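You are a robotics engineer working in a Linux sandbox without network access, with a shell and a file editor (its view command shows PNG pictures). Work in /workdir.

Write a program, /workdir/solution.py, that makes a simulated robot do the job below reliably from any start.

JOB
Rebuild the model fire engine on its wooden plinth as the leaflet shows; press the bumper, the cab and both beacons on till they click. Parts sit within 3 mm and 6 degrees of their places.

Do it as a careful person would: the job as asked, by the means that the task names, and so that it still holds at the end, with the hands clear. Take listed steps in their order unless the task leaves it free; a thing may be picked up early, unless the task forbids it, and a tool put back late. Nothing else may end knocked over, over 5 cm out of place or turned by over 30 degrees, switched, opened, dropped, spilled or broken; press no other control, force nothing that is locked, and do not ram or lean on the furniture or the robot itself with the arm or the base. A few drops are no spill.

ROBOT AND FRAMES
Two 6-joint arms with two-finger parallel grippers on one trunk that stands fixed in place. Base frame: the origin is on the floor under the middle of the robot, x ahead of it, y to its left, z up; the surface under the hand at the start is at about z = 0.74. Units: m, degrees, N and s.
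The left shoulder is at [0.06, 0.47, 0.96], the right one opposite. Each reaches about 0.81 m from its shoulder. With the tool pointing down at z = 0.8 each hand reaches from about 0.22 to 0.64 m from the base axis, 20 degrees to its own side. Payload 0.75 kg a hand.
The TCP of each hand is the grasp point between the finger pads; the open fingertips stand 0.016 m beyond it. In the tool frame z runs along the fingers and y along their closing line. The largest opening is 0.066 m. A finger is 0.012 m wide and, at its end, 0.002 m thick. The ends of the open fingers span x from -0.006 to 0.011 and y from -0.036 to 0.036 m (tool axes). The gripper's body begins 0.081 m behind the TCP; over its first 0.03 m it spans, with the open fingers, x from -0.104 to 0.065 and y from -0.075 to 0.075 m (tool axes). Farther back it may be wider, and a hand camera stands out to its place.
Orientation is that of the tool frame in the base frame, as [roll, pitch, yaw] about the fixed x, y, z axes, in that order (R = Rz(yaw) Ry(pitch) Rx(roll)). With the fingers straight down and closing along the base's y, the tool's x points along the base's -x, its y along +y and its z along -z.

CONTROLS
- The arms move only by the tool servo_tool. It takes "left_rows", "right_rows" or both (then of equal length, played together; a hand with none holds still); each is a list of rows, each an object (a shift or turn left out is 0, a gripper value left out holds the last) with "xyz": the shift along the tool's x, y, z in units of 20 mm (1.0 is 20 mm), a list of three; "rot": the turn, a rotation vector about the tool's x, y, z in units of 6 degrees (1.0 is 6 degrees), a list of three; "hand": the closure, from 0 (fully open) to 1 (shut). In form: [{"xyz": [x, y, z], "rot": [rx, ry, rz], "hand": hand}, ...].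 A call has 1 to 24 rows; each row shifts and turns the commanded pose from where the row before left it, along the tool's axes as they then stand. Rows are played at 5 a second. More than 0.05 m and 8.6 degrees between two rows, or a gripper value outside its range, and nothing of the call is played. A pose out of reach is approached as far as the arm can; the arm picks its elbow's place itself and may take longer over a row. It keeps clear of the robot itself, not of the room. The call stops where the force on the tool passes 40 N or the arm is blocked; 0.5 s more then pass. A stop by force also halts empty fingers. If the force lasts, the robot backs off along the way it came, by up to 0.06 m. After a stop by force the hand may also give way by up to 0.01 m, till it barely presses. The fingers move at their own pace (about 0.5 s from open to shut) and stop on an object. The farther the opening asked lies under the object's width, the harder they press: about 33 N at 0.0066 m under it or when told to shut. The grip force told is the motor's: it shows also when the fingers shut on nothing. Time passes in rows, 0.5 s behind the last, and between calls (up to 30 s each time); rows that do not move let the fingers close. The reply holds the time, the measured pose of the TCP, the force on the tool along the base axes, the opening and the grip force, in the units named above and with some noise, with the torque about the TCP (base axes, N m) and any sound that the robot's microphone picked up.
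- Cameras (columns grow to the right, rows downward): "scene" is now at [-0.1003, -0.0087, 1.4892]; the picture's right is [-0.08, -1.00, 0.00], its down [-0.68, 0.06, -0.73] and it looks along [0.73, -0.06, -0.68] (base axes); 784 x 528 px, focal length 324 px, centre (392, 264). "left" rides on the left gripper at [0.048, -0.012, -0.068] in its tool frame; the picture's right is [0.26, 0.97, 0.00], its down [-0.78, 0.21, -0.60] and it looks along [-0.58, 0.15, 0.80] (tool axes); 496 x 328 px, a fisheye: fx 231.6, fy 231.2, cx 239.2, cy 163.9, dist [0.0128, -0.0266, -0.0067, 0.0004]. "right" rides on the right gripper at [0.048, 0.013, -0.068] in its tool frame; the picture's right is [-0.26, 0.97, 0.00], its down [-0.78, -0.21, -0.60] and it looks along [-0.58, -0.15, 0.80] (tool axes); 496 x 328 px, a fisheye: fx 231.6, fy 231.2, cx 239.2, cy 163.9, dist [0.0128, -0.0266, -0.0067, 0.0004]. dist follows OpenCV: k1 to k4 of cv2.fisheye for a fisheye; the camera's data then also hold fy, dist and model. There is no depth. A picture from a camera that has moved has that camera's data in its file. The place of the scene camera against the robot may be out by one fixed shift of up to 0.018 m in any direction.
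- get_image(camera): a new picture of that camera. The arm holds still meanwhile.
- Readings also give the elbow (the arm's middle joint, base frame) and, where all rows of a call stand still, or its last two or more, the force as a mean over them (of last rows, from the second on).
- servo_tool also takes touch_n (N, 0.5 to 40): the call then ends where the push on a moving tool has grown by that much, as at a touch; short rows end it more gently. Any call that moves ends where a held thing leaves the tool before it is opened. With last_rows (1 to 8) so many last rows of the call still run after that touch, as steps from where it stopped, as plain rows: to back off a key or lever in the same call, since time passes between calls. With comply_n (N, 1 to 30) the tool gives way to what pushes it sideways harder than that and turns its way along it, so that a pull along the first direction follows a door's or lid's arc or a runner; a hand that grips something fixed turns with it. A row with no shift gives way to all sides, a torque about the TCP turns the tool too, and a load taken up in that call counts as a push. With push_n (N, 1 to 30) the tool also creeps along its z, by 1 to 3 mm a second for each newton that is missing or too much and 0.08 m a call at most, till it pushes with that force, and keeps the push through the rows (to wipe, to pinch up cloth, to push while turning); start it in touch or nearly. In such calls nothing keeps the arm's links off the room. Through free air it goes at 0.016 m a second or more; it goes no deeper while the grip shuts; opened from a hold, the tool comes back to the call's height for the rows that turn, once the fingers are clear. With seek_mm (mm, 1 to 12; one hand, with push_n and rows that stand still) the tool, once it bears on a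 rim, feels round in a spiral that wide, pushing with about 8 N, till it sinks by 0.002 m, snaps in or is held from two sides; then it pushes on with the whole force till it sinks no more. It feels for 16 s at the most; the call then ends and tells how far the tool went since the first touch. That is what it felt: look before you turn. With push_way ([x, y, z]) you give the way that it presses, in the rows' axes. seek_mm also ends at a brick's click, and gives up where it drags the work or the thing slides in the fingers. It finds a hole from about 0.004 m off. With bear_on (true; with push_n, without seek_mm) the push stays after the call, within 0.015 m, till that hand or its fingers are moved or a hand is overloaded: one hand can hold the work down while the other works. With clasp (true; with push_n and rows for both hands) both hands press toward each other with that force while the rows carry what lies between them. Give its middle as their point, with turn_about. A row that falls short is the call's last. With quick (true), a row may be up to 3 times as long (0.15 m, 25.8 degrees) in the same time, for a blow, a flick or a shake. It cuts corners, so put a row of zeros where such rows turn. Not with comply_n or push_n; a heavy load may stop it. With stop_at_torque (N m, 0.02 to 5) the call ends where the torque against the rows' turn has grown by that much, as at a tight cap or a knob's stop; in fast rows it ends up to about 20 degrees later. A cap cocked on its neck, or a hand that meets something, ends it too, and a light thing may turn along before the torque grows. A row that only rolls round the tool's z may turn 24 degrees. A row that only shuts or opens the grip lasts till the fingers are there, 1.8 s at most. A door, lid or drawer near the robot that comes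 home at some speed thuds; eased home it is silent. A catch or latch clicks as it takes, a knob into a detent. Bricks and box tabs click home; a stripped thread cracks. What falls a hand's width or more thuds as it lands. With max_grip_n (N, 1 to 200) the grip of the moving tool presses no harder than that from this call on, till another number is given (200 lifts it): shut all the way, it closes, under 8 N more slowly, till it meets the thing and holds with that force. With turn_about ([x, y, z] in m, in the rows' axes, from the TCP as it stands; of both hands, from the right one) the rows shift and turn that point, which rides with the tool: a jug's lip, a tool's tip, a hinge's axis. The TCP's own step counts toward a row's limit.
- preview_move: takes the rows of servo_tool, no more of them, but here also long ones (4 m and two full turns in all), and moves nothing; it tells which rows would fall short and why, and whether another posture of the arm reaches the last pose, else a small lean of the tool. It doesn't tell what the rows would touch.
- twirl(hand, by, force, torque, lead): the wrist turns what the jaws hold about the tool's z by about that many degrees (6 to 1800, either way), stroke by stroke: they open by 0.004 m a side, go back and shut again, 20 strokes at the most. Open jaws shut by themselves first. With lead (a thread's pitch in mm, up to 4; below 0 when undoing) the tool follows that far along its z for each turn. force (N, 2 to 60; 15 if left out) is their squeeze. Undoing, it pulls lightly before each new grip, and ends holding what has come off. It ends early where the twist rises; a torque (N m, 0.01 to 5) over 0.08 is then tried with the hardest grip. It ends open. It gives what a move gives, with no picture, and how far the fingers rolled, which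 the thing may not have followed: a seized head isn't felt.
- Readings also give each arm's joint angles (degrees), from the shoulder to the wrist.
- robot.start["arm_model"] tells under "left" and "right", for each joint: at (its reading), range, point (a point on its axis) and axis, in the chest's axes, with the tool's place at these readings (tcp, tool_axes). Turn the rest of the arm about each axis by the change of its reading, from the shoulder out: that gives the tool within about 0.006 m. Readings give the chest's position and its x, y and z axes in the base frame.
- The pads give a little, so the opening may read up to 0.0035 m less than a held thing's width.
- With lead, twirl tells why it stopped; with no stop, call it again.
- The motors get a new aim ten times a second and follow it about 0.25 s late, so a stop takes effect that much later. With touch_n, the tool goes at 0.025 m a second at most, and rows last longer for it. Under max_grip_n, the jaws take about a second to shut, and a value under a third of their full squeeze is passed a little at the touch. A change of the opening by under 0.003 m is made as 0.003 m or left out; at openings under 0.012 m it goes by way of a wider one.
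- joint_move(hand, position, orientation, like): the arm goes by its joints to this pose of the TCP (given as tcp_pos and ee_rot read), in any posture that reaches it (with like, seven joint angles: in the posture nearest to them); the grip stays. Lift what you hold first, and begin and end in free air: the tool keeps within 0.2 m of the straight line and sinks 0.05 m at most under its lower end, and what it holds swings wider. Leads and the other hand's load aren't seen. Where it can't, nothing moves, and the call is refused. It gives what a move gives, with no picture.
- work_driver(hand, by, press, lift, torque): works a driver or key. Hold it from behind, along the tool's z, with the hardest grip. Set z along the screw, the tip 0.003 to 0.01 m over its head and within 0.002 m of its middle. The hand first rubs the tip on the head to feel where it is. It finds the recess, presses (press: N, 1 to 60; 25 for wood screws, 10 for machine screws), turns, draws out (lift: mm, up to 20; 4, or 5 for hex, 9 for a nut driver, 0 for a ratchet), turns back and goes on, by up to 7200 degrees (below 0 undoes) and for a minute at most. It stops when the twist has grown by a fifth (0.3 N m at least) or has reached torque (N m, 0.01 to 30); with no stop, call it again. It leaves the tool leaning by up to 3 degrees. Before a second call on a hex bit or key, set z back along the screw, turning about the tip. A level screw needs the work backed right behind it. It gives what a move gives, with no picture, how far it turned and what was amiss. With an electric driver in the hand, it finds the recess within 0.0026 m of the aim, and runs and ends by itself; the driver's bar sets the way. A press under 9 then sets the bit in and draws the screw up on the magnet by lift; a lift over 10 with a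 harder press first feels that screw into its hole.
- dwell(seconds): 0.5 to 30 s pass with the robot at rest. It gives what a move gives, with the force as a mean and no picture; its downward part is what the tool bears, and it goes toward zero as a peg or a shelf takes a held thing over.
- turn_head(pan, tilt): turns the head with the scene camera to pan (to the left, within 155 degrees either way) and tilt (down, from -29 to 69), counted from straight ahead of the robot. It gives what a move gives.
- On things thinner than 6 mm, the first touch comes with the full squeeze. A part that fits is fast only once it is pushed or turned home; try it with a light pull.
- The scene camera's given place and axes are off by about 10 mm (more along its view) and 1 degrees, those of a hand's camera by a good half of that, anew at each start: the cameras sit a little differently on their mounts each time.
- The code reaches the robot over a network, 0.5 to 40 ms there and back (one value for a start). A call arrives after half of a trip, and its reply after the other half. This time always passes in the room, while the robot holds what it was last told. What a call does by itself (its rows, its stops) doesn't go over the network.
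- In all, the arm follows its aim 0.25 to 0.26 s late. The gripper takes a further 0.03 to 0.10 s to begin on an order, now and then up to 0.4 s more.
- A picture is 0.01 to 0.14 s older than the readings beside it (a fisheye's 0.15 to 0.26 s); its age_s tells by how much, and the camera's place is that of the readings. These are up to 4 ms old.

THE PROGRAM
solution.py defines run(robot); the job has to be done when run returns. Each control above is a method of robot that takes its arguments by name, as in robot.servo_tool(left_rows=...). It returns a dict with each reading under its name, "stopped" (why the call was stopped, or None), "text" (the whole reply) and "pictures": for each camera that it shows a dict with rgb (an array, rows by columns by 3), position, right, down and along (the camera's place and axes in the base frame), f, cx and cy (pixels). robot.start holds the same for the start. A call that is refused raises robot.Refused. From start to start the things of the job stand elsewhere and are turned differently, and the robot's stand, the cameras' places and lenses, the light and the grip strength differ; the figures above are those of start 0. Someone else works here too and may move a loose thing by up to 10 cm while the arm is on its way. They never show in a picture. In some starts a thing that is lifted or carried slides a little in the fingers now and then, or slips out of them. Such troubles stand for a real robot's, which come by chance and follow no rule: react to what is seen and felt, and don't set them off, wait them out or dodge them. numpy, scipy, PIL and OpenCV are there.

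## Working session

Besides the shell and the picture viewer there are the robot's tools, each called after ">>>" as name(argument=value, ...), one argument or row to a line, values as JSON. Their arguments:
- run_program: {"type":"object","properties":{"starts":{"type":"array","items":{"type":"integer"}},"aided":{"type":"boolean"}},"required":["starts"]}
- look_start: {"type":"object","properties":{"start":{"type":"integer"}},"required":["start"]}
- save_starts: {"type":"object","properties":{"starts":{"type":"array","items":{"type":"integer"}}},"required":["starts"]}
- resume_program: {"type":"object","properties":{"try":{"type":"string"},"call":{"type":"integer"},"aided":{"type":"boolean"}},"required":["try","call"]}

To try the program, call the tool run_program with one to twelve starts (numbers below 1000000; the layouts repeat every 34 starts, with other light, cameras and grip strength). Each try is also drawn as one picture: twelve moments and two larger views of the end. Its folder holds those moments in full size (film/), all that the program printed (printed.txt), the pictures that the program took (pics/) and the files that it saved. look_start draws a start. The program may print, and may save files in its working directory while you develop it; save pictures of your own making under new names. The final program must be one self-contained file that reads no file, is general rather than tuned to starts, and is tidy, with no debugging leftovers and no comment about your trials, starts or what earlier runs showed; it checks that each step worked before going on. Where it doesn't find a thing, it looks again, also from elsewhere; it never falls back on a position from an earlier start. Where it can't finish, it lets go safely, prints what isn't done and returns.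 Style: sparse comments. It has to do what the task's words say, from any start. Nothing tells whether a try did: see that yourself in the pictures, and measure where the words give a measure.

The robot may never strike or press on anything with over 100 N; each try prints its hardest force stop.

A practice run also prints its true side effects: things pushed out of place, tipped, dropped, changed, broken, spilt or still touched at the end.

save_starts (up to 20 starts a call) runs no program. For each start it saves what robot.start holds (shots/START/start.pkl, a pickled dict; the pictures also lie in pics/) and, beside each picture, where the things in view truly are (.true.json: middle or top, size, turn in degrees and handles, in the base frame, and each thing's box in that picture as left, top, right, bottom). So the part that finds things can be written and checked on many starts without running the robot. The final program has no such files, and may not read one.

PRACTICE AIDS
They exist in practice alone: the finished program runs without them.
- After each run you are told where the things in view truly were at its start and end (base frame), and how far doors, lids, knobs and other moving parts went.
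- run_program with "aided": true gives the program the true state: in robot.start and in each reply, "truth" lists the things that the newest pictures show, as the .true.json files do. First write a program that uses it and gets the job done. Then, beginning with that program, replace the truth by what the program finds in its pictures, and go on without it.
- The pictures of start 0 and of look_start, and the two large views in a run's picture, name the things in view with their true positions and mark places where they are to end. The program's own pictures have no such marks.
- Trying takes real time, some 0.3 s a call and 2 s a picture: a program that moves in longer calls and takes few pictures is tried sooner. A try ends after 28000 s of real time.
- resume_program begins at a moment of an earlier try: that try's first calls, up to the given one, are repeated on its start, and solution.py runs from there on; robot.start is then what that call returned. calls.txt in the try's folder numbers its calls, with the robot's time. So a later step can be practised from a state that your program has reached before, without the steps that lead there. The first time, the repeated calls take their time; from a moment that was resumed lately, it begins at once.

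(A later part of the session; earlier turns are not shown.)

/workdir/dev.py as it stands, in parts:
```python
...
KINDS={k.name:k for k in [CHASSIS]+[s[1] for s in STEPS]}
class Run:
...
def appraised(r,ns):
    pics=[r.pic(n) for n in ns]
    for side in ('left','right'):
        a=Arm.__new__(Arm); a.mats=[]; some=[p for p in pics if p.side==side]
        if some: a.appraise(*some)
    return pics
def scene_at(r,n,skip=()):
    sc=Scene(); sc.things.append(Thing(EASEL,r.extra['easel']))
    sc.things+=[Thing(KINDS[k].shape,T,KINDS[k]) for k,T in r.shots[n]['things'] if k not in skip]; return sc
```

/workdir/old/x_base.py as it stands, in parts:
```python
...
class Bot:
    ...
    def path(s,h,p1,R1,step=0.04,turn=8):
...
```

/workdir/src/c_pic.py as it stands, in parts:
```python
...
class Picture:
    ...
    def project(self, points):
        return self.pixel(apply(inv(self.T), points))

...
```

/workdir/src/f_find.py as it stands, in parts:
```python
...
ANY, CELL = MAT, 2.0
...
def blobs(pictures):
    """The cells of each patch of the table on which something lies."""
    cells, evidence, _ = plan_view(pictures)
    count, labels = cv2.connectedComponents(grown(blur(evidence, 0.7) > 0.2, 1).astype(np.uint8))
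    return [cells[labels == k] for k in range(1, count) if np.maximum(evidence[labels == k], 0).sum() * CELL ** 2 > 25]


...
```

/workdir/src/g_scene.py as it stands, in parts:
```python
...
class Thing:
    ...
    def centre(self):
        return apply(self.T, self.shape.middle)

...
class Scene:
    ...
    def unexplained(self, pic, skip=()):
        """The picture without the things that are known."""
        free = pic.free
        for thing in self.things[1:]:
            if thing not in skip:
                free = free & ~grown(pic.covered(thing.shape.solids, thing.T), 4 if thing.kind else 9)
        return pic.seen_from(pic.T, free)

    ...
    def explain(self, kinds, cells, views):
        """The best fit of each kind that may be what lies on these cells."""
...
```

View /workdir/runs/021_start107/film.png

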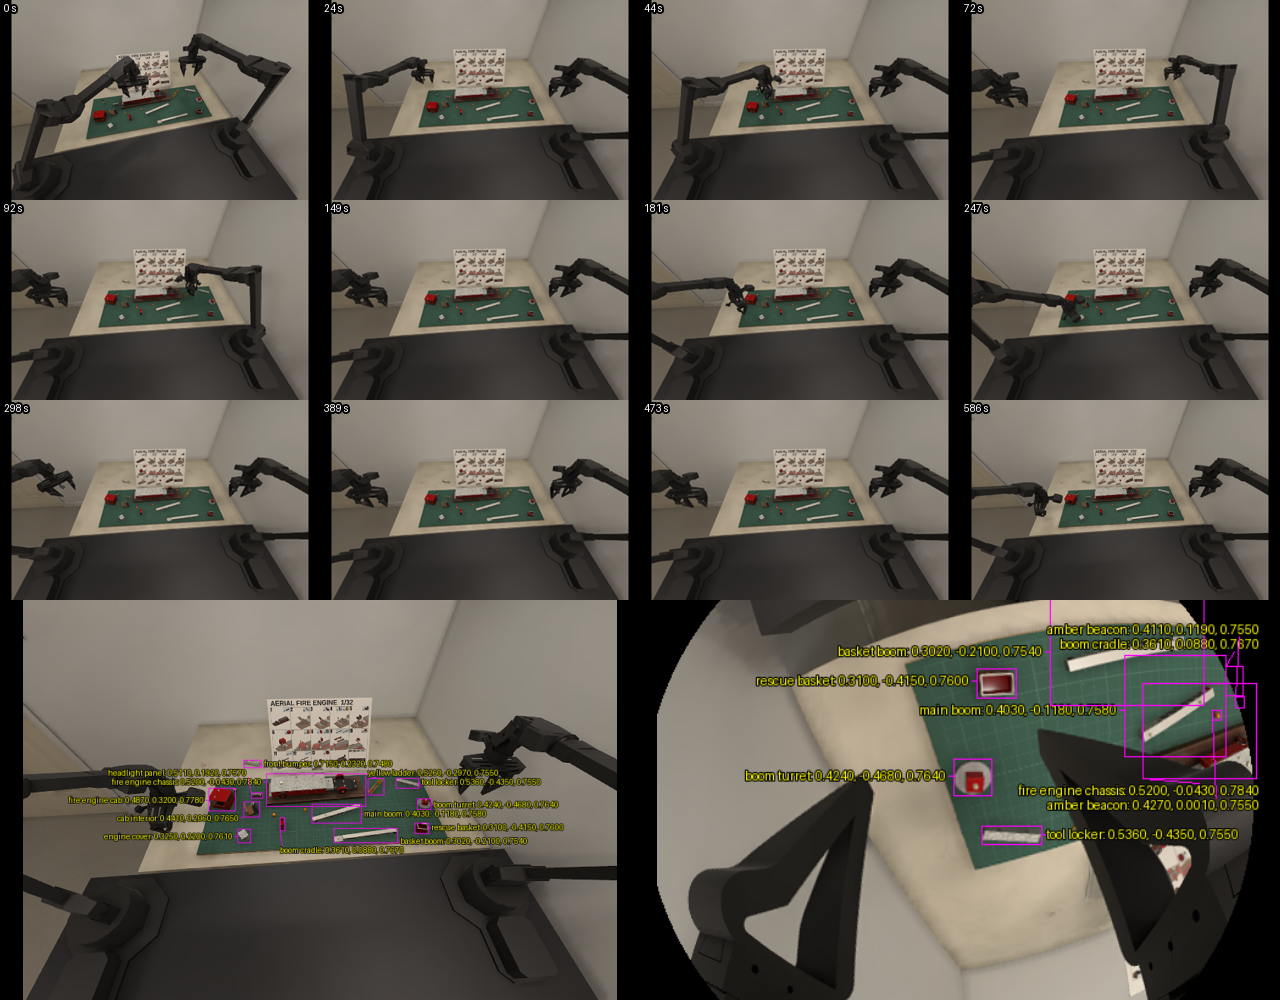

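```bash
cd /workdir && cat src/f_find.py src/g_scene.py
```

```text
# Telling the parts from the table

# How each paint looks beside the mat, in shade and in light: log red / green, log blue / green, log brightness.
LOOKS = {
    RED: [(1.3, 0.0, -0.75, 0.5, 0.1, 0.35), (2.0, 0.08, -0.45, 0.45, 0.1, 0.3)],
    AMBER: [(0.95, -1.0, -0.2, 0.3, 0.45, 0.25), (0.82, -0.7, 0.3, 0.2, 0.3, 0.25)],
    YELLOW: [(0.55, -0.9, -0.3, 0.2, 0.35, 0.3), (0.52, -0.55, 0.35, 0.15, 0.25, 0.3)],
    BRASS: [(0.1, -0.7, -0.65, 0.18, 0.35, 0.35), (0.47, -0.5, 0.05, 0.12, 0.3, 0.35)],
    CHROME: [(0.1, 0.02, -0.3, 0.15, 0.04, 0.3), (0.34, 0.09, 0.45, 0.04, 0.035, 0.35)],
    GREY: [(0.3, 0.06, -0.05, 0.07, 0.03, 0.3), (0.35, 0.1, 0.75, 0.025, 0.02, 0.2)],
    WHITE: [(0.28, 0.03, 0.05, 0.08, 0.03, 0.3), (0.37, 0.08, 0.92, 0.025, 0.02, 0.12)],
    CREAM: [(0.39, 0.0, 0.35, 0.07, 0.05, 0.3), (0.42, -0.05, 0.82, 0.03, 0.035, 0.15)],
    BLACK: [(0.35, 0.07, -0.8, 0.15, 0.06, 0.35), (0.37, 0.12, -0.35, 0.04, 0.04, 0.2)],
    SEAT: [(0.62, -0.18, -0.35, 0.12, 0.08, 0.3), (0.61, -0.14, 0.09, 0.05, 0.05, 0.2)],
    WOOD: [(0.45, -0.1, -0.8, 0.15, 0.12, 0.3), (0.58, 0.0, -0.2, 0.07, 0.04, 0.25)],
    GLASS: [(0.5, 0.0, -0.8, 0.4, 0.15, 0.4), (1.1, 0.0, -0.7, 0.5, 0.15, 0.4)],
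    MAT: [(0.0, 0.0, -0.25, 0.035, 0.025, 0.2), (0.01, 0.0, 0.03, 0.04, 0.02, 0.12)],
    TOP: [(0.395, 0.015, 0.55, 0.022, 0.018, 0.2), (0.39, 0.03, 0.8, 0.018, 0.013, 0.1)],
}
FIELD = np.array([[-184.0, -530], [400, 530]])
ANY, CELL = MAT, 2.0


def ground(xy):
    return np.where((np.abs(xy[..., :2]) < BOARD).all(-1), 0.0, TABLE)


def tints(pic):
    log = np.log(blur(pic.rgb, 0.8) + 10)
    return np.stack([log[..., 0] - log[..., 1], log[..., 2] - log[..., 1], log.mean(2)], 2)


def likelihood(paint, colour):
    looks = np.array(LOOKS[paint], np.float32)
    return sum((1 + (((colour - m[:3]) / m[3:]) ** 2).sum(-1) / 6) ** -4.5 / m[3:].prod() for m in looks)


def paint_evidence(pic):
    """For each pixel, from -1 to 1, how much more it looks like each paint (last: any) than like the bare table."""
    colour = (tints(pic) - pic.mat).astype(np.float32)
    on_board, on_table = pic.on_level(pic.pixels), pic.on_level(pic.pixels, TABLE)
    board = (np.abs(on_board[..., :2]) < BOARD).all(2)
    table = ~board & (np.abs(on_table[..., :2]) > BOARD).any(2) & ((on_table[..., :2] > FIELD[0]) & (on_table[..., :2] < FIELD[1])).all(2)
    board, table = grown(board, -2) & pic.free, grown(table, -2) & pic.free
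    inner = grown(table, -2).astype(np.float32)

    def smoothed(image, sigma):
        return blur(image * inner[..., None], sigma) / (blur(inner, sigma)[..., None] + 1e-6)

    evidence = np.zeros((*board.shape, ANY + 1), np.float16)
    for region, paint in ((board, MAT), (table, TOP)):
        c, detail = colour[region], 0.0
        if paint == TOP and len(c) > 2000:
            c = c - np.clip(np.median(c, 0) - LOOKS[TOP][1][:3], -0.04, 0.04)
            detail = smoothed(np.abs(smoothed(colour, 0.6) - smoothed(colour, 3)), 1.2)[region]
            detail = np.linalg.norm(detail / (np.median(detail, 0) + [0.001, 0.001, 0.004]), axis=1, keepdims=True)
            detail = np.clip(3 * (detail - 2.5), 0, 8) * inner[region, None]
        likely = np.stack([likelihood(p, c) for p in range(ANY)], 1)
        best = likely.max(1, keepdims=True)
        thing = np.tanh((np.log((0.3 * best + 0.3) / likelihood(paint, c)[:, None]) + detail) / 4)
        match = np.c_[np.sqrt(likely / best), np.ones(len(c))]
        evidence[region] = np.where(thing > 0, thing * (0.15 + 0.85 * match), thing)
    return evidence


def evidence_at(pic, points, paints):
    uv = np.rint(pic.project(points)).astype(int)
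    u, v = np.clip(uv[..., 0], 0, pic.free.shape[1] - 1), np.clip(uv[..., 1], 0, pic.free.shape[0] - 1)
    return pic.evidence[v, u, paints].astype(np.float32) * pic.free[v, u]


def sharpness(pic, points):
    """How much a picture counts at these points: more the nearer and the steeper."""
    sight = pic.T[:3, 3] - points
    distance = np.linalg.norm(sight, axis=-1)
    return np.minimum(200 / distance, 1.5) ** 2 * np.clip(sight[..., 2] / distance, 0, 1)


def plan_view(pictures):
    """A map of the table: its cells, the evidence of a thing on each, and how well each was seen."""
    xy = np.stack(np.meshgrid(*(np.arange(*FIELD[:, j], CELL) for j in (0, 1)), indexing="ij"), 2)
    cells = np.dstack([xy, ground(xy) + 5])
    total, seen = np.zeros((2, *xy.shape[:2]))
    for pic in pictures:
        evidence = evidence_at(pic, cells, ANY)
        weight = sharpness(pic, cells) * (evidence != 0)
        total, seen = total + weight * evidence, seen + weight
    return cells, total / (seen + 0.1), seen


def blobs(pictures):
    """The cells of each patch of the table on which something lies."""
    cells, evidence, _ = plan_view(pictures)
    count, labels = cv2.connectedComponents(grown(blur(evidence, 0.7) > 0.2, 1).astype(np.uint8))
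    return [cells[labels == k] for k in range(1, count) if np.maximum(evidence[labels == k], 0).sum() * CELL ** 2 > 25]


def best_views(pictures, points, most=4):
    worth = [(sharpness(pic, points) * pic.shows(pic.project(points))).mean() for pic in pictures]
    return [pictures[i] for i in np.argsort(worth)[::-1][:most] if worth[i] > 0.15 * max(worth)]


def search(kind, pictures, centre, reach):
    """Tries every rest, turn and shift of a part near the centre. Gives the peaks, best first, as (score, pose)."""
    shape, level = kind.shape, float(ground(centre))
    cell = CELL if shape.radius < 25 else 2 * CELL
    n = int(reach / cell)
    side = n + int((2 * shape.radius + 10) / cell)
    steps = np.arange(-side, side + 1) * cell
    flat = np.stack(np.meshgrid(centre[0] + steps, centre[1] + steps, level + 8, indexing="ij"), 3)[:, :, 0]
    paints, views = kind.paints, []
    for pic in pictures:
        maps = np.zeros((ANY, len(steps), len(steps)), np.float32)
        maps[paints] = evidence_at(pic, flat[None], paints[:, None, None]) * sharpness(pic, np.r_[centre, level])
        views.append((pic.T[:3, 3], np.lib.stride_tricks.sliding_window_view(maps, (2 * n + 1,) * 2, (1, 2))))
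    peaks = []
    for R in kind.rests:
        fold = len(kind.spins) if abs(R[2, 2]) > 0.9 else 1
        count = int(np.ceil(max(0.7 * shape.radius, 16) / fold))
        tries = []
        for yaw in np.arange(count) * 2 * np.pi / fold / count:
            T = pose([*centre, level + np.abs(R[2]) @ shape.size / 2], rz(yaw) @ R) @ pose(-shape.middle)
            scores = 0
            for eye, windows in views:
                points, paint, area = shape.aspect(T, eye, 80)
                d = apply(T, points) - eye
                xy = eye[:2] - centre + d[:, :2] * ((level + 8 - eye[2]) / np.minimum(d[:, 2:], -1))
                i, j = np.rint(xy / cell + side - n).astype(int).clip(0, 2 * (side - n)).T
                scores = scores + area * windows[paint, i, j].sum(0)
            shift = (np.array(divmod(scores.argmax(), 2 * n + 1)) - n) * cell
            tries.append((scores.max(), pose([*shift, 0]) @ T))
        near = range(-max(count * fold // 12, 1), max(count * fold // 12, 1) + 1)
        peaks += [t for k, t in enumerate(tries) if t[0] >= max(tries[(k + d) % count][0] for d in near)]
    return sorted(peaks, key=lambda peak: -peak[0])


def colour_score(shape, poses, pictures):
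    """For poses that lie close together: the area that looks like the shape, less what doesn't, and the area in sight."""
    score = area = np.zeros(len(poses))
    for pic in pictures:
        points, paints, each = shape.aspect(poses[0], pic.T[:3, 3], 400)
        evidence = evidence_at(pic, np.array([apply(T, points) for T in poses]), paints)
        weight = each * sharpness(pic, apply(poses[0], shape.middle))
        score, area = score + weight * evidence.sum(1), area + weight * (evidence != 0).sum(1)
    return score, area


def red_match(shape, T, pictures):
    """How well the shape's red falls where the pictures are red."""
    rows = []
    for pic in pictures:
        points, paints, _ = shape.aspect(T, pic.T[:3, 3], 400)
        uv = pic.project(apply(T, points))
        r, g, _ = sample(pic.smooth, uv).T
        weight = pic.shows(uv) * sharpness(pic, apply(T, shape.middle))
        rows.append(np.c_[paints == RED, np.maximum(r - 1.2 * g, 0) / (r + g + 20), weight + 1e-9])
    rows = np.vstack(rows)
    cov = np.cov(rows[:, :2].T, aweights=rows[:, 2]) + np.diag([0.005, 0.0003])
    return cov[0, 1] / np.sqrt(cov[0, 0] * cov[1, 1])


def climb(shape, T, pictures):
    """Shifts and turns a lying shape to where its colours suit best."""
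    for step in (4, 2, 1) if shape.radius > 25 else (1,):
        moves = step * np.vstack([np.zeros(6), *(s * np.diag([1, 1, 0, 0, 0, 1 / shape.radius])[[0, 1, 5]] for s in (1, -1))])
        for _ in range(6):
            tries = [nudge(T @ pose(shape.middle), move) @ pose(-shape.middle) for move in moves]
            best = colour_score(shape, tries, pictures)[0].argmax()
            T = tries[best]
            if best == 0:
                break
    return T


# What is known of the table

PLAUSIBLE = 0.8


class Thing:
    def __init__(self, shape, T, kind=None):
        self.shape, self.T, self.kind = shape, T, kind
        self.pictures, self.merit, self.lead = [], 2.0, 1.0

    @property
    def centre(self):
        return apply(self.T, self.shape.middle)

    @property
    def doubtful(self):
        return self.merit < 1.2 or self.lead < 0.15

    @property
    def length(self):
        """The direction of its longer side, or nothing for a round thing."""
        return self.T[:3, self.shape.size[:2].argmax()] * (np.ptp(self.shape.size[:2]) > 1)


class Scene:
    def __init__(self):
        self.board = Thing(Shape([block(MAT, *BOARD, (TABLE, 0))], 2), pose())
        self.things, self.midline, self.floor = [self.board], 0.0, TABLE

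    @contextlib.contextmanager
    def sharing(self, things):
        """Counts these things in for a while."""
        self.things += things
        try:
            yield
        finally:
            self.things = [thing for thing in self.things if thing not in things]

    def gap(self, shape, T, skip=(), within=12.0):
        """How far the shape at T is from the table and all on it, told up to 'within'."""
        best = min(apply(T, shape.corners)[:, 2].min() - self.floor, within)
        centre = apply(T, shape.middle)
        for thing in self.things:
            if thing not in skip and np.linalg.norm(thing.centre - centre) < thing.shape.radius + shape.radius + best:
                best = min(best, gap_between(shape, T, thing.shape, thing.T, within))
        return best

    def hand_gap(self, tool, opening, skip=(), within=12.0):
        fingers = min(self.gap(FINGER, T, skip, within) for T in finger_poses(tool, opening))
        return min(fingers, self.gap(BODY, tool, skip, within + 4) - 4)

    def blocks(self, eye, target):
        """Whether anything but what lies at the target stands in the line of sight."""
        end = target + 12 * unit(eye - target)
        return any(thing.shape.hides(apply(inv(thing.T), eye), apply(inv(thing.T), [end]))[0]
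                   for thing in self.things[1:] if np.linalg.norm(thing.centre - target) > 5)

    def screens(self, thing, eye):
        """The things that may stand between the eye and this one."""
        sight, out = thing.centre - eye, []
        for other in self.things[1:]:
            t = np.clip((other.centre - eye) @ sight / (sight @ sight), 0, 1)
            if other is not thing and np.linalg.norm(eye + t * sight - other.centre) < other.shape.radius + thing.shape.radius:
                out.append((other.shape, other.T))
        return out

    def fit(self, thing, pictures, prior, **options):
        views = [(pic, np.eye(4), self.screens(thing, pic.T[:3, 3])) for pic in pictures]
        return fit_shape(thing.shape, thing.T, views, prior, **options)

    def refit(self, thing, pictures, prior, reaches=(3, 2), stride=2.5):
        """Moves the thing to its best fit, also trying from places beside it. Gives the share of its outline that is met."""
        T, _, share = self.fit(thing, pictures, prior, reaches=reaches)
        for _ in range(3):
            tries = []
            for axis, sign in itertools.product(np.argsort(np.abs(T[2, :3]))[:2], (1, -1)):
                thing.T = T @ pose(sign * stride * np.eye(3)[axis])
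                for reach in ((4, 3), (2,)):
                    thing.T, _, met = self.fit(thing, pictures, prior, reaches=reach)
                tries.append((met, thing.T))
            met, best = max(tries, key=lambda pair: pair[0])
            if met < max(share + 0.07, 0.8):
                break
            share, T = met, best
        thing.T = T
        return share

    def unexplained(self, pic, skip=()):
        """The picture without the things that are known."""
        free = pic.free
        for thing in self.things[1:]:
            if thing not in skip:
                free = free & ~grown(pic.covered(thing.shape.solids, thing.T), 4 if thing.kind else 9)
        return pic.seen_from(pic.T, free)

    def likeness(self, thing, pic):
        """How well a picture bears out that the thing lies where it is thought to."""
        (score,), (area,) = colour_score(thing.shape, [thing.T], [self.unexplained(pic, [thing])])
        return score / max(area, 1) + self.fit(thing, [pic], spread(0.01, 0.01), reaches=(2,))[2]

    def favours(self, pic, thing, A, B=None):
        """From -1 to 1, how much better the picture's colours suit the thing at A than at B, or than its absence."""
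        places = [T for T in (A, B) if T is not None]
        cover = np.any([pic.covered(thing.shape.solids, T) for T in places], 0) & pic.free
        uv, eye = pic.pixels[cover][thinned(cover.sum(), 1500)], pic.T[:3, 3]
        rays = pic.ray(uv) @ pic.T[:3, :3].T

        def over(shape, T, depths, paints):
            depth, paint, _ = shape.cast(apply(inv(T), eye), rays @ T[:3, :3], T[2, :3])
            return np.minimum(depth, depths), np.where(depth < depths, paint, paints)

        behind = np.full(len(uv), np.inf), np.full(len(uv), TOP)
        for other in self.things:
            behind = behind if other is thing else over(other.shape, other.T, *behind)
        a, b = ((behind if T is None else over(thing.shape, T, *behind))[1] for T in (A, B))
        i = np.flatnonzero((a != b) & (np.minimum(a, b) >= 0))
        colour = sample(tints(pic), uv) - pic.mat
        logs = np.log([likelihood(paint, colour) + 0.3 for paint in LOOKS])
        return np.tanh((logs[a[i], i] - logs[b[i], i]) / 3).sum() / (len(i) + 10)

    def unseen(self, pictures, weights):
        """Where to look next: at what lies unexplained, else at the table that has been seen least."""
        cells, evidence, seen = plan_view([self.unexplained(pic) for pic in pictures])
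        need = weights(cells[..., :2]) * (np.maximum(1 - seen / 0.4, 0) + 60 * (evidence > 0.25) * (seen < 2.5))
        for thing in self.things[1:]:
            need *= thing.shape.distance(apply(inv(thing.T), cells.reshape(-1, 3)), 9).reshape(need.shape) > 8
        need = blur(need, 30 / CELL)
        return cells.reshape(-1, 3)[need.argmax()]

    def weigh(self, kind, peaks, views):
        """A loose part fitted from each of these poses, and from those that it is easily taken for."""
        pictures, fits = [view.whole for view in views], []
        starts = [climb(kind.shape, resting(kind.shape, T), views) for T in peaks]
        starts += [T @ mistake for T in [T for T in starts if T[2, 2] > 0.9][:1] for mistake in kind.mistakes]
        for T in starts:
            fit = Thing(kind.shape, None, kind)
            for reaches in ((5, 3), (3, 2)):
                fit.T = resting(kind.shape, T)
                T, _, fit.share = self.fit(fit, pictures, rest_prior(fit, 3, 8), reaches=reaches)
            (fit.score,), (fit.area,) = colour_score(kind.shape, [T], views)
            fit.T, fit.pictures, fit.red = T, pictures, red_match(kind.shape, T, views)
            fits.append(fit)
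        return fits

    def explain(self, kinds, cells, views):
        """The best fit of each kind that may be what lies on these cells."""
        centre, size, _ = cv2.minAreaRect(cells[:, :2].astype(np.float32))
        views = best_views(views, cells[thinned(len(cells), 50)], 4 + (max(size) > 150) * 2)
        hues = sum(np.maximum(evidence_at(pic, cells[:, None], np.arange(ANY)), 0).sum(0) for pic in views)
        peaks = {}
        for kind in kinds:
            length = kind.shape.size.max()
            if 0.3 * max(size) < length < 2.2 * max(size) + 10 and hues[kind.paints].max() > 0.5 * hues.max():
                peaks[kind] = search(kind, views, np.array(centre), min(8 + abs(max(size) - length) / 2, 60))
        least = max([0.62 * found[0][0] for found in peaks.values()] + [10])
        fits = [self.weigh(kind, [T for score, T in found[:16] if score > least], views) for kind, found in peaks.items()]
        return [champion(some, max(fit.area for fit in sum(fits, []))) for some in fits if some]

    def detect(self, kinds, pictures):
        """Finds parts of these kinds among what lies unexplained in the pictures, and adds them."""
        kinds, found, known = list(Counter(kinds).elements()), [], {}
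        views = [self.unexplained(pic) for pic in pictures]
        while kinds and views:
            patches = blobs(views)
            worth, fits = np.zeros((len(patches), len(kinds))), {}
            for i, cells in enumerate(patches):
                key = (*np.rint(cells.mean(0) / 2), len(cells) // 8)
                if key not in known:
                    known[key] = self.explain(set(kinds), cells, views)
                for fit, (j, kind) in itertools.product(known[key], enumerate(kinds)):
                    if fit.kind is kind and fit.merit > PLAUSIBLE:
                        worth[i, j], fits[i, j] = (fit.merit - 0.6) * fit.score ** 0.15, fit
            chosen = [fits[pair] for pair in zip(*linear_sum_assignment(-worth)) if pair in fits]
            if not chosen:
                break
            bar = min(max(fit.merit for fit in chosen) - 0.15, 1.25)
            for fit in sorted(chosen, key=lambda fit: -fit.score):
                if fit.merit >= bar and all(gap_between(fit.shape, fit.T, other.shape, other.T, 1) > -2 for other in found):
                    self.things.append(fit)
                    found.append(fit)
                    kinds.remove(fit.kind)
                    for view in views:
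                        view.free = view.free & ~grown(view.covered(fit.shape.solids, fit.T), 4)
                elif fit.merit >= bar:
                    fit.merit = 0
        return found


def champion(fits, area):
    """The best of a part's fits. Its lead tells by how much it beats those in other poses."""
    for fit in fits:
        fit.merit = fit.score / max(area, 1) + fit.share - 0.07 * (fit.T[2, 2] < 0.7) - 0.03 * (fit.T[2, 2] < -0.7)
    best = max(fits, key=lambda fit: fit.merit + 0.6 * fit.red)
    best.lead = min((best.merit - fit.merit + 0.6 * (best.red - fit.red) for fit in fits if fit.kind.differ(fit.T, best.T)), default=1)
    return best


def resting(shape, T):
    """The pose in which a thing with T's lower face lies there: flat, or across the board's edge."""
    down = np.argmax(np.abs(T[2, :3]))
    normal = T[:3, down] * np.sign(T[2, down])
    R = turn(unit(np.cross(normal, UP)) * np.arccos(min(normal[2], 1))) @ T[:3, :3]
    centre = apply(T, shape.middle)
    beyond = np.abs(centre[:2]) - BOARD
    tips = [np.eye(3)]
    if -1 < beyond.max() < shape.radius:
        away = unit(np.maximum(beyond, 0) if beyond.min() > 0 else np.eye(2)[beyond.argmax()]) * np.sign(centre[:2])
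        tips = [turn(np.cross(UP, [*away, 0]) * a * DEG) for a in range(30)]
    points = (shape.probes - shape.middle) @ np.swapaxes(np.array(tips) @ R, 1, 2)
    out = (np.abs(points[..., :2] + centre[:2]) - BOARD).max(2)
    heights = (np.clip(-8 * out, TABLE, 0) - points[..., 2]).max(1)
    k = np.argmin(heights + 0.002 * np.arange(len(tips)))
    return pose([*centre[:2], heights[k]], tips[k] @ R) @ pose(-shape.middle)


def rest_prior(thing, shift, angle):
    """How a thing at rest can be off: freely along the table, hardly at all in height and tilt."""
    beyond = (np.abs(thing.centre[:2]) - BOARD).max()
    if np.abs(thing.T[2, :3]).max() < 0.9998 or abs(beyond) < 4:
        return spread(np.array([shift, shift, 1.0]), np.array([2.5, 2.5, angle]))
    return spread(np.array([shift, shift, 0.1]), np.array([0.1, 0.1, angle]))


def gap_between(a, A, b, B, within):
    relative = inv(B) @ A
    return min(b.distance(apply(relative, a.probes), within).min(), a.distance(apply(inv(relative), b.probes), within).min())


def find_board(pic):
    """The board's pose in the base frame, roughly, from the head's picture."""
    step, top = 4.0, 748.0
    x, y = np.meshgrid(np.arange(-100, 1000, step), np.arange(-800, 800, step))
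    bright = blur(pic.rgb, 1.0).sum(2) > 1.5 * np.median(pic.rgb.sum(2)[pic.green]) if pic.green.any() else pic.green
    merit = np.where(pic.green, 1, np.where(bright, -0.7, 0)).astype(np.float32) * pic.free
    found = []
    for yaw in np.arange(-20, 20.1, 0.5) * DEG:
        cells = sample(merit, pic.project(np.stack([x, y, np.full_like(x, top)], 2) @ rz(yaw).T))
        cover = cv2.blur(cells, tuple(int(n) for n in 2 * BOARD / step), borderType=cv2.BORDER_CONSTANT)
        best = cover > cover.max() - 0.002
        found.append((cover.max(), pose(rz(yaw) @ [x[best].mean(), y[best].mean(), top], rz(yaw))))
    cover, T = max(found, key=lambda pair: pair[0])
    return T if cover > 0.35 else None


def fit_board(pic, T):
    """Refines the board's pose by its outline, allowing for the play of the head camera's mount."""
    lever = np.eye(6)
    lever[:3, 3:] = np.cross(np.eye(3), T[:3, 3] - pic.T[:3, 3]).T
    doubt = lever @ np.linalg.inv(spread(12, 1.2)) @ lever.T + np.linalg.inv(spread(np.array([40, 40, 0.1]), np.array([0.01, 0.01, 5])))
    return fit_shape(Scene().board.shape, T, [(pic, np.eye(4), [])], np.linalg.inv(doubt), (10, 7, 5, 3, 2, 2), most=500)[0]


def find_easel(pic):
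    """The pose of the leaflet's stand, by its print."""
    grey = np.log(pic.rgb.sum(2) + 30)
    printed = np.minimum(blur(np.abs(blur(grey, 0.6) - blur(grey, 2)), 2) / 0.025, 1)
    v, u = (a.ravel() for a in np.meshgrid(np.linspace(-0.09, 1.09, 14), np.linspace(-1.14, 1.14, 20)))
    weights = np.where((np.abs(u) < 1) & (np.abs(v - 0.5) < 0.5), 1, np.where(v > 0, -2, -0.5))
    sheet = np.c_[v * SHEET[0], u * SHEET[1], v * SHEET[2]]
    feet = np.array(list(itertools.product(np.arange(170, 420, 6), np.arange(-250, 250, 6), [TABLE])))
    found = []
    for yaw in np.arange(-24, 25, 3) * DEG:
        scores = sample(printed, pic.project(sheet @ rz(yaw).T + feet[:, None])) @ weights
        found.append((scores.max(), pose(feet[scores.argmax()], rz(yaw))))
    return max(found, key=lambda pair: pair[0])[1]
```

```bash
cd /workdir && cat src/c_pic.py src/e_fit.py; cat dev.py
```

```text
# Pictures

BOARD = np.array([170.0, 440.0])
TABLE = -8.0
PITCH = 20.0


def sample(image, uv):
    """The image's values at these pixels, interpolated."""
    flat = uv.reshape(-1, 2).astype(np.float32)
    n = len(flat)
    padded = np.zeros((n // 1000 + 1, 1000, 2), np.float32)
    padded.reshape(-1, 2)[:n] = flat
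    values = cv2.remap(image, padded, None, cv2.INTER_LINEAR, borderMode=cv2.BORDER_REPLICATE)
    return values.reshape(-1, *image.shape[2:])[:n].reshape(uv.shape[:-1] + image.shape[2:])


def blur(image, sigma):
    return cv2.GaussianBlur(image, (0, 0), sigma)


def grown(mask, by):
    kernel = cv2.getStructuringElement(cv2.MORPH_ELLIPSE, (2 * abs(by) + 1,) * 2)
    return (cv2.dilate if by > 0 else cv2.erode)(mask.astype(np.uint8), kernel) > 0


class Picture:
    def __init__(self, data):
        self.rgb = np.asarray(data["rgb"], np.float32)
        self.f = np.array([data["f"], data.get("fy", data["f"])])
        self.centre = np.array([data["cx"], data["cy"]])
        self.dist = data["dist"] if data.get("model") == "fisheye" else None
        u, _, v = np.linalg.svd(np.stack([data["right"], data["down"], data["along"]], 1))
        self.told = pose(1000 * np.array(data["position"]), u @ v)
        self.T = self.told
        self.smooth = blur(self.rgb, 0.7)
        h, w = self.rgb.shape[:2]
        self.pixels = np.stack(np.meshgrid(np.arange(w), np.arange(h)), 2).astype(np.float32)
        self.free = np.zeros((h, w), bool)
        self.free[3:-3, 3:-3] = True
        if self.dist is not None:
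            self.free &= np.linalg.norm(self.pixels - [w / 2, h / 2], axis=2) < 0.475 * w
        self.frame, self.whole = self.free, self
        soft = blur(self.rgb, 1.5)
        self.green = (soft[..., 1] > 1.12 * soft[..., 0]) & (soft[..., 1] > np.maximum(soft[..., 2], 20))

    def seen_from(self, T, free=None):
        other = copy.copy(self)
        other.T, other.free = T, self.free if free is None else free
        return other

    def bend(self, t):
        k, s = self.dist, t * t
        return 1 + s * (k[0] + s * (k[1] + s * (k[2] + s * k[3])))

    def pixel(self, local):
        if self.dist is None:
            scale = 1 / np.maximum(local[..., 2], 1e-3)
        else:
            r = np.maximum(np.hypot(local[..., 0], local[..., 1]), 1e-9)
            t = np.minimum(np.arctan2(r, local[..., 2]), 1.3)
            scale = t * self.bend(t) / r
        return local[..., :2] * scale[..., None] * self.f + self.centre

    def ray(self, uv):
        xy = (uv - self.centre) / self.f
        if self.dist is None:
            return unit(np.concatenate([xy, np.ones_like(xy[..., :1])], -1))
        t = r = np.clip(np.linalg.norm(xy, axis=-1, keepdims=True), 1e-9, 1.15)
        for _ in range(6):
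            t = r / self.bend(t)
        return np.concatenate([unit(xy) * np.sin(t), np.cos(t)], -1)

    def project(self, points):
        return self.pixel(apply(inv(self.T), points))

    def on_level(self, uv, z=0.0, at=None):
        T = self.T if at is None else at
        d = self.ray(uv) @ T[:3, :3].T
        return T[:3, 3] + d * ((z - T[2, 3]) / np.minimum(d[..., 2:], -1e-3))

    def shows(self, uv):
        h, w = self.free.shape
        return self.free[np.clip(np.rint(uv[..., 1]).astype(int), 0, h - 1),
                         np.clip(np.rint(uv[..., 0]).astype(int), 0, w - 1)]

    def covered(self, solids, T):
        """The pixels that these solids cover when they stand at T."""
        mask = np.zeros(self.free.shape, np.uint8)
        for _, points, *_ in solids:
            local = apply(inv(self.T) @ T, points)
            if len(local) <= 16:
                t = np.linspace(0, 1, 12)[:, None, None, None]
                local = (local[:, None] * t + local[None] * (1 - t)).reshape(-1, 3)
            local = local[local[:, 2] > 0.2 * np.linalg.norm(local, axis=1)]
            if len(local) >= 3:
                cv2.fillConvexPoly(mask, cv2.convexHull(np.rint(self.pixel(local) * 8).astype(np.int32)), 1, shift=3)
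        return mask > 0


def grid_marks(pic):
    """Points on the board's printed lines: their rays, the normals of their planes of sight, weights."""
    region = grown(grown(pic.green, 1), -4) & pic.free
    if region.sum() < 1500:
        return None
    g = blur(np.log(pic.rgb.sum(2) + 10), 1.25)
    gx, gy, xx, xy, yy = (cv2.Sobel(g, cv2.CV_32F, i, j) / (8 if i + j == 1 else 4)
                          for i, j in ((1, 0), (0, 1), (2, 0), (1, 1), (0, 2)))
    ridge = np.maximum(np.hypot((xx - yy) / 2, xy) - (xx + yy) / 2, 0)
    angle = 0.5 * np.arctan2(blur(-2 * xy * ridge, 2.5), blur((yy - xx) * ridge, 2.5))
    nx, ny = np.cos(angle), np.sin(angle)
    curve = -(xx * nx * nx + 2 * xy * nx * ny + yy * ny * ny)
    along = xx * ny * ny - 2 * xy * nx * ny + yy * nx * nx
    floor = max(0.003, 4.5 * np.median(np.abs(along[region])))
    shift = (gx * nx + gy * ny) / np.maximum(curve, 1e-6)
    m = region & (np.abs(shift) < 0.55) & (curve > floor)
    if m.sum() < 150:
        return None
    uv = pic.pixels[m] + shift[m, None] * np.c_[nx[m], ny[m]]
    rays = pic.ray(uv)
    return rays, unit(np.cross(rays, pic.ray(uv + np.c_[-ny[m], nx[m]]))), np.minimum(curve[m] / floor - 0.7, 4.0)


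def grid_axes(normals, R):
    lean = np.abs(normals @ R.T)[:, :2]
    return 1 - lean.argmin(1), lean.min(1)


def fit_grid(pic, marks, T, prior, scales=(4, 3, 2, 1.5, 1, 0.7, 0.5, 0.5)):
    """The camera pose near T that lays the marks on the grid, its information, and the share that fits."""
    rays, normals, weight = marks
    axis, lean = grid_axes(normals, T[:3, :3])
    use = (lean < 0.15) & (rays @ T[2, :3] < -0.3)
    rays, axis, weight = rays[use], axis[use], weight[use]
    if len(rays) < 120:
        return T, np.zeros((6, 6)), 0.0
    i, start = np.arange(len(rays)), T
    for scale in scales:
        d = rays @ T[:3, :3].T
        t = -T[2, 3] / np.minimum(d[:, 2], -0.05)
        x = (T[:3, 3] + d * t[:, None])[i, axis]
        across = np.zeros_like(d)
        across[i, axis], across[:, 2] = 1, d[i, axis] * t / T[2, 3]
        zoom = pic.f[0] / (t * np.linalg.norm(across, axis=1))
        J = np.c_[across, np.cross(d * t[:, None], across)] * zoom[:, None]
        r = (x - np.round(x / PITCH) * PITCH) * zoom
        w = 0.1 * weight / (1 + (r / scale) ** 2) ** 2
        info = J.T @ (J * w[:, None])
        T = nudge(T, -np.linalg.solve(info + prior, J.T @ (w * r) + prior @ offset(T, start)))
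    return T, info, float(weight[np.abs(r) < 0.8].sum() / weight.sum())


def find_grid(pic, marks, T):
    """As fit_grid, for a pose that may be several degrees and some grid cells out."""
    use = np.flatnonzero(marks[0] @ T[2, :3] < -0.6)
    if len(use) < 120:
        return T, np.zeros((6, 6)), 0.0
    rays, normals, weight = (m[use[thinned(len(use), 600)]] for m in marks)
    heights = np.maximum(T[2, 3] + np.arange(-40, 40, 1.0), 30)
    tries = []
    for tip in itertools.product(np.arange(-8, 9) * 0.017, repeat=2):
        R = turn([*tip, 0]) @ T[:3, :3]
        R = rz(-np.angle(weight @ np.exp(4j * np.arctan2(normals @ R[1], normals @ R[0]))) / 4) @ R
        axis, d = grid_axes(normals, R)[0], rays @ R.T
        waves = np.array([np.exp(2j * np.pi / PITCH * np.outer(heights, d[m, j] / -d[m, 2])) @ weight[m]
                          for j, m in ((0, axis == 0), (1, axis == 1))])
        k = np.abs(waves).sum(0).argmax()
        phase = -np.angle(waves[:, k]) * PITCH / (2 * np.pi)
        xy = phase + np.round((T[:2, 3] - phase) / PITCH) * PITCH
        tries.append((np.abs(waves[:, k]).sum(), pose([*xy, heights[k]], R)))
    tries.sort(key=lambda tried: -tried[0])
    return max((fit_grid(pic, marks, tried, spread(10, 3)) for _, tried in tries[:3]), key=lambda fit: fit[2])


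def grid_cells(pic, marks, T):
    """Shifts of T by whole cells, each with how well it suits the board's outline and heavy lines."""
    rays, normals, weight = marks
    green = grown(grown(pic.green, 2), -2)
    steep = pic.free & (pic.ray(pic.pixels) @ T[2, :3] < -0.45)
    inner = pic.on_level(pic.pixels[steep & grown(green, -3)][::10], at=T)[:, :2]
    rim = pic.on_level(pic.pixels[steep & green & ~grown(green, -1) & grown(pic.free, -2)], at=T)[:, :2]
    axis, d = grid_axes(normals, T[:3, :3])[0], rays @ T[:3, :3].T
    lines = np.rint((T[:2, 3] + d[:, :2] * (-T[2, 3] / np.minimum(d[:, 2:], -0.05))) / PITCH).astype(int)
    heavy = [np.bincount(lines[axis == j, j] % 5, weight[axis == j] ** 2, 5) + 1 for j in (0, 1)]
    for cell in itertools.product(range(-4, 5), repeat=2):
        shift = PITCH * np.array(cell)
        on_rim = (np.abs((np.abs(rim + shift) - BOARD).max(1) - 2) < 6).sum()
        beyond = (np.abs(inner + shift) > BOARD + 8).any(1).sum()
        lined = sum(heavy[j][-cell[j] % 5] / heavy[j].sum() for j in (0, 1))
        yield pose(T[:3, 3] + [*shift, 0], T[:3, :3]), on_rim / 10 - beyond / 5 + 10 * lined


def sight_grid(pic, guess, doubt):
    """The camera's pose by the grid and its information, or None where the grid doesn't settle it."""
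    marks = grid_marks(pic)
    if marks is None:
        return None
    wide = np.diag(doubt)[:3].max() > 2.5 ** 2
    T, info, share = find_grid(pic, marks, guess) if wide else fit_grid(pic, marks, guess, np.linalg.inv(doubt) / 4)
    weight = np.linalg.inv(doubt + np.linalg.inv(info + spread(1e3, 1e3)))

    def surprise(tried):
        return offset(tried, guess) @ weight @ offset(tried, guess)

    if wide:
        (first, T), (second, _) = sorted(((surprise(c) / 2 - merit, c) for c, merit in grid_cells(pic, marks, T)),
                                         key=lambda pair: pair[0])[:2]
        if second - first < 4 or share < 0.86 or surprise(T) > 35:
            return None
    return (T, info) if share > 0.7 and surprise(T) < 70 else None


# Fitting shapes to pictures

ALIKE = 10.0  # so many neighbouring edge points err together


def edge_hits(pic, points, tangents, reach):
    """The picture's edges across these outline points.

    Gives which points show, how a point's motion moves it across its edge (px per mm),
    and the offsets and strengths of the three best edges near each.
    """
    moved = pic.project(points[:, None] + np.concatenate([np.zeros((len(points), 1, 3)), 0.01 * tangents[:, None],
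                                                          np.tile(0.01 * np.eye(3), (len(points), 1, 1))], 1))
    uv, along = moved[:, 0], unit(moved[:, 1] - moved[:, 0])
    across = along[:, ::-1] * [1, -1]
    slope = ((moved[:, 2:] - uv[:, None]) * across[:, None]).sum(2) * 100
    steps = np.arange(-reach - 1, reach + 1.1, 0.5)
    line = uv[:, None] + steps[:, None] * across[:, None]
    profile = sum(sample(pic.smooth, line + k * along[:, None]) for k in (-1.2, 0, 1.2)) / 3
    rise = np.linalg.norm(profile[:, 2:] - profile[:, :-2], axis=2)
    a, b, c = rise[:, :-2], rise[:, 1:-1], rise[:, 2:]
    peak = (b > a) & (b >= c) & pic.shows(line[:, 2:-2])
    strength = peak * np.clip((b - 1.5) / (12 + 0.08 * profile[:, 2:-2].mean(2)), 0, 1) ** 0.7
    place = steps[2:-2] + 0.25 * (a - c) / np.minimum(a - 2 * b + c, -1e-6) * peak
    best = np.argsort(-strength / (1 + (place / reach) ** 2), axis=1)[:, :3]
    return pic.shows(uv), slope, np.take_along_axis(place, best, 1), np.take_along_axis(strength, best, 1)


def solve_edges(J, places, strengths, prior, pull, scales):
    """The step that lays outline points on edges, its information, and each point's support."""
    x, i = np.zeros(J.shape[1]), np.arange(len(J))
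    for scale in scales:
        r = places - (J @ x)[:, None]
        w = strengths / (1 + (r / scale) ** 2) ** 2
        k = w.argmax(1)
        info = J.T @ (J * w[i, k, None])
        x = np.linalg.solve(info + prior, J.T @ (w[i, k] * places[i, k]) + prior @ pull)
    return x, info, (np.minimum(2 * strengths, 1) * np.exp(-(places - (J @ x)[:, None]) ** 2)).max(1)


def fit_shape(shape, T, views, prior, reaches=(4, 3, 2), anchor=None, most=260):
    """The pose near T at which the shape's outline lies on the pictures' edges.

    Each view is (picture, the shape's place on the thing that is fitted, what may hide it). The prior
    holds the pose to the anchor. Gives the pose, its information and the share of the outline that is met.
    """
    anchor = T if anchor is None else anchor
    info, share = np.zeros((6, 6)), 0.0
    for reach in reaches:
        rows = []
        for pic, place, screens in views:
            at, eye = T @ place, pic.T[:3, 3]
            edges = shape.outline(apply(np.linalg.inv(at), eye), most)[0]
            edges = edges[pic.shows(pic.project(apply(at, edges[:, :3])))]
            for screen, S in screens:
                edges = edges[~screen.hides(apply(inv(S), eye), apply(inv(S) @ at, edges[:, :3]))]
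            if len(edges) >= 4:
                points = apply(at, edges[:, :3])
                _, slope, places, strengths = edge_hits(pic, points, edges[:, 3:6] @ at[:3, :3].T, reach)
                rows.append((np.c_[slope, np.cross(points - T[:3, 3], slope)], places, strengths))
        if not rows:
            break
        J, places, strengths = (np.vstack(column) for column in zip(*rows))
        step, info, support = solve_edges(J, places, strengths, ALIKE * prior, offset(anchor, T),
                                          np.geomspace(0.6 * reach, max(0.6, 0.25 * reach), 5))
        T, share = nudge(T, step), float(support.mean())
    return T, info / ALIKE, share
import os
os.environ['OPENBLAS_NUM_THREADS']='1'
import glob,pickle,sys,time,json
from util import montage,lastrun,loadlog
def note(*a): pass
for f in sorted(glob.glob('/workdir/src/[a-w]_*.py')): exec(compile(open(f).read(),f,'exec'))
np.set_printoptions(suppress=True,linewidth=200,precision=2)
SHO={'left':np.array([60,470,960.]),'right':np.array([60,-470,960.])}
def readpose(r,h): return pose(1000*np.array(r[h+'_tcp_pos']),Rotation.from_euler('xyz',r[h+'_ee_rot'],degrees=True).as_matrix())
def fmt(x): return str(np.r_[x[:3],x[3:]/DEG].round(2))
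KINDS={k.name:k for k in [CHASSIS]+[s[1] for s in STEPS]}
class Run:
    def __init__(s,d):
        s.d=d if os.path.isdir(d) else '/workdir/runs/'+d; D=pickle.load(open(s.d+'/log.pkl','rb')); s.log,s.extra=D['log'],D['extra']; s.shots={x['n']:x for x in D['shots']}
        s.data={p['n']:(c,p) for _,_,r in s.log for c,p in (r.get('pictures') or {}).items()}
        s.files=sorted((f for f in glob.glob(s.d+'/pics/*.png') if '/000_' not in f),key=lambda f:int(os.path.basename(f).split('_')[0]))
    def pic(s,n,mask=True):
        c,p=s.data[n]; pic=Picture(dict(p,rgb=cv2.imread(s.files[n-1])[:,:,::-1].copy())); pic.n=n
        if n in s.shots:
            x=s.shots[n]; pic.T=x['T']; pic.opening=x['opening']; pic.side=c
            pic.mount=[y for y in s.shots.values() if y['side']==c][-1]['mount']
            if mask:
                a=Arm.__new__(Arm); a.mount=pic.mount; a.finger_margin=3; a.mask_fingers(pic)
        return pic
    def show(s,n,sc=2,only=None):
        from mfit import wire
        pic=s.pic(n,False); x=s.shots.get(n); im=cv2.resize((255*np.clip(pic.rgb/255*1.15,0,1)**.7).astype(np.uint8),None,fx=sc,fy=sc,interpolation=cv2.INTER_CUBIC)
        if not x or only==(): return im
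        tool=pic.T@inv(pic.mount)
        for F in finger_poses(tool,x['opening']): im=wire(pic,FINGERTIP,F,sc,im=im,col=(255,0,255)) if np.linalg.det(F)>0 else wire(pic,Shape([(0,FINGER.solids[0][1]*[1,-1,1])]),F@np.diag([1,-1,1,1]),sc,im=im,col=(255,0,255))
        pic=s.pic(n)
        for k,T in x['things']:
            if x['load'] and k==x['load'][0] or only and k not in only: continue
            if apply(inv(pic.T),T[:3,3])[2]>-50: im=wire(pic,KINDS[k].shape,T,sc,im=im)
        if x['load']: im=wire(pic,KINDS[x['load'][0]].shape,tool@x['load'][1],sc,im=im,col=(255,255,0))
        return im
def appraised(r,ns):
    pics=[r.pic(n) for n in ns]
    for side in ('left','right'):
        a=Arm.__new__(Arm); a.mats=[]; some=[p for p in pics if p.side==side]
        if some: a.appraise(*some)
    return pics
def scene_at(r,n,skip=()):
    sc=Scene(); sc.things.append(Thing(EASEL,r.extra['easel']))
    sc.things+=[Thing(KINDS[k].shape,T,KINDS[k]) for k,T in r.shots[n]['things'] if k not in skip]; return sc
```

```bash
cd /workdir && cat > r1.py <<'E'
from dev import *
r=Run('021_start117')
ns=[n for n in r.shots if 430<=r.shots[n]['call']<=440]; print(ns)
P=appraised(r,ns)
sc=scene_at(r,ns[0])
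print([(t.kind.name,t.centre.round()) for t in sc.things if t.kind])
ims=[]
for p in P:
    v=sc.unexplained(p); im=p.rgb.astype(np.uint8).copy(); im[~v.free]//=3
    uv=p.project(np.array([58,228,10.])).astype(int); 
    e=((p.evidence[...,ANY].astype(float)+1)*127).astype(np.uint8); e=np.dstack([e]*3)
    ims+=[cv2.resize(x[max(uv[1]-60,0):uv[1]+60,max(uv[0]-80,0):uv[0]+80],(400,300)) for x in (im,e)]
cv2.imwrite('v/a.png',np.vstack([np.hstack(ims[i:i+2]) for i in range(0,len(ims),2)])[:,:,::-1])
for k in (1,2,3):
    views=[sc.unexplained(p) for p in P[:k]]
    for cells in blobs(views):
        f=sc.explain({KINDS['siren']},cells,views)
        print(k,cells.mean(0).round(),len(cells),[(x.centre.round(),round(x.merit,2),round(x.share,2),round(x.score),round(x.area),x.T[2,2].round(1)) for x in f])
E
python3 r1.py
```

```text
[79, 80, 81]
[('chassis', array([73., -0., 36.])), ('main boom', array([-48., -24.,  11.])), ('basket boom', array([-109.,  -15.,    6.])), ('ladder', array([  56., -296.,    7.])), ('bumper', array([ 73., 164.,  40.])), ('bell', array([141., 221.,   8.])), ('beacon', array([ 38., 415.,   7.])), ('interior', array([-110.,  406.,   17.])), ('basket', array([ -26., -394.,   13.])), ('locker', array([ 115., -260.,    7.])), ('turret', array([ -82., -267.,   17.])), ('cover', array([-101.,  295.,   13.])), ('cradle', array([  73., -403.,   19.])), ('beacon', array([-154.,  226.,    7.])), ('panel', array([ 73., 158.,  52.]))]
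1 [-44. 241.   5.] 3578 []
1 [ 54. 226.   5.] 111 [(array([ 58., 228.,  10.]), np.float64(1.31), 0.67, 85, 117, np.float64(1.0))]
1 [174. 246.  -3.] 88 []
1 [175. 338.  -3.] 181 []
1 [174. 415.  -3.] 74 []
1 [286. 485.  -3.] 85 []
2 [-18. 256.   5.] 5709 []
2 [174. 250.  -3.] 72 []
2 [175. 338.  -3.] 181 []
2 [174. 415.  -3.] 74 []
2 [286. 485.  -3.] 85 []
3 [-19. 241.   5.] 4214 []
3 [174. 250.  -3.] 70 []
3 [175. 338.  -3.] 181 []
3 [174. 415.  -3.] 72 []
3 [298. 484.  -3.] 257 []
3 [299. 459.  -3.] 37 []
```

View /workdir/v/a.png

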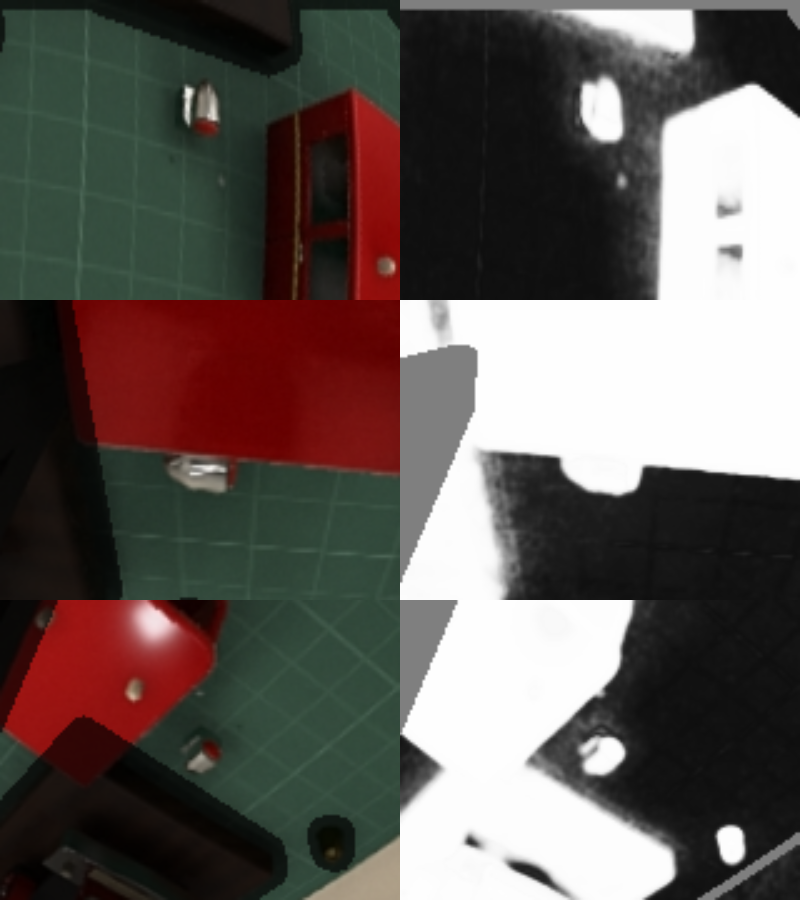

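```bash
cd /workdir && cat > r2.py <<'E'
from dev import *
for d in sorted(glob.glob('runs/01[789]_*')+glob.glob('runs/02*')):
    if not os.path.exists(d+'/log.pkl'): continue
    log=pickle.load(open(d+'/log.pkl','rb'))['log']; last={}; out=[]; hands=[]
    for i,(n,kw,r) in enumerate(log):
        if 'left_tcp_pos' in r: hands.append((i,np.array([r['left_tcp_pos'],r['right_tcp_pos']])))
        for t in r.get('truth') or []:
            k=t['name']; c=np.array(t['centre'])
            if 'beacon' in k: continue
            if k in last and np.linalg.norm(c-last[k][1])>.02 and c[2]<.785 and last[k][1][2]<.785 and abs(c[2]-last[k][1][2])<.002:
                dm=min(np.linalg.norm(h-last[k][1],axis=1).min() for j,h in hands if j>=last[k][0]-1)
                out.append('%s calls %d-%d by %.0f mm, hand>=%.0f'%(k,last[k][0],i,1000*np.linalg.norm(c-last[k][1]),dm*1000))
            last[k]=(i,c)
    print(d[5:],out)
E
python3 r2.py
```

```text
017_start10 []
017_start18 []
017_start25 []
017_start6 []
018_start35 ['brass bell calls 435-436 by 41 mm, hand>=69']
018_start36 []
018_start37 ['boom turret calls 68-69 by 44 mm, hand>=100']
018_start38 ['brass bell calls 95-96 by 92 mm, hand>=39']
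019_start69 ['engine cover calls 936-937 by 250 mm, hand>=20']
019_start70 []
019_start71 ['headlight panel calls 335-336 by 354 mm, hand>=19', 'siren calls 497-498 by 229 mm, hand>=12']
019_start72 []
020_start106 ['siren calls 414-415 by 62 mm, hand>=63']
020_start73 []
020_start75 []
020_start77 []
020_start79 ['basket boom calls 105-106 by 69 mm, hand>=115']
020_start81 []
021_start109 ['engine cover calls 89-90 by 73 mm, hand>=64', 'engine cover calls 90-91 by 21 mm, hand>=84']
021_start111 ['engine cover calls 824-825 by 150 mm, hand>=17']
021_start114 []
021_start116 []
021_start117 ['fire engine cab calls 34-35 by 65 mm, hand>=88', 'fire engine cab calls 35-36 by 33 mm, hand>=93']
```

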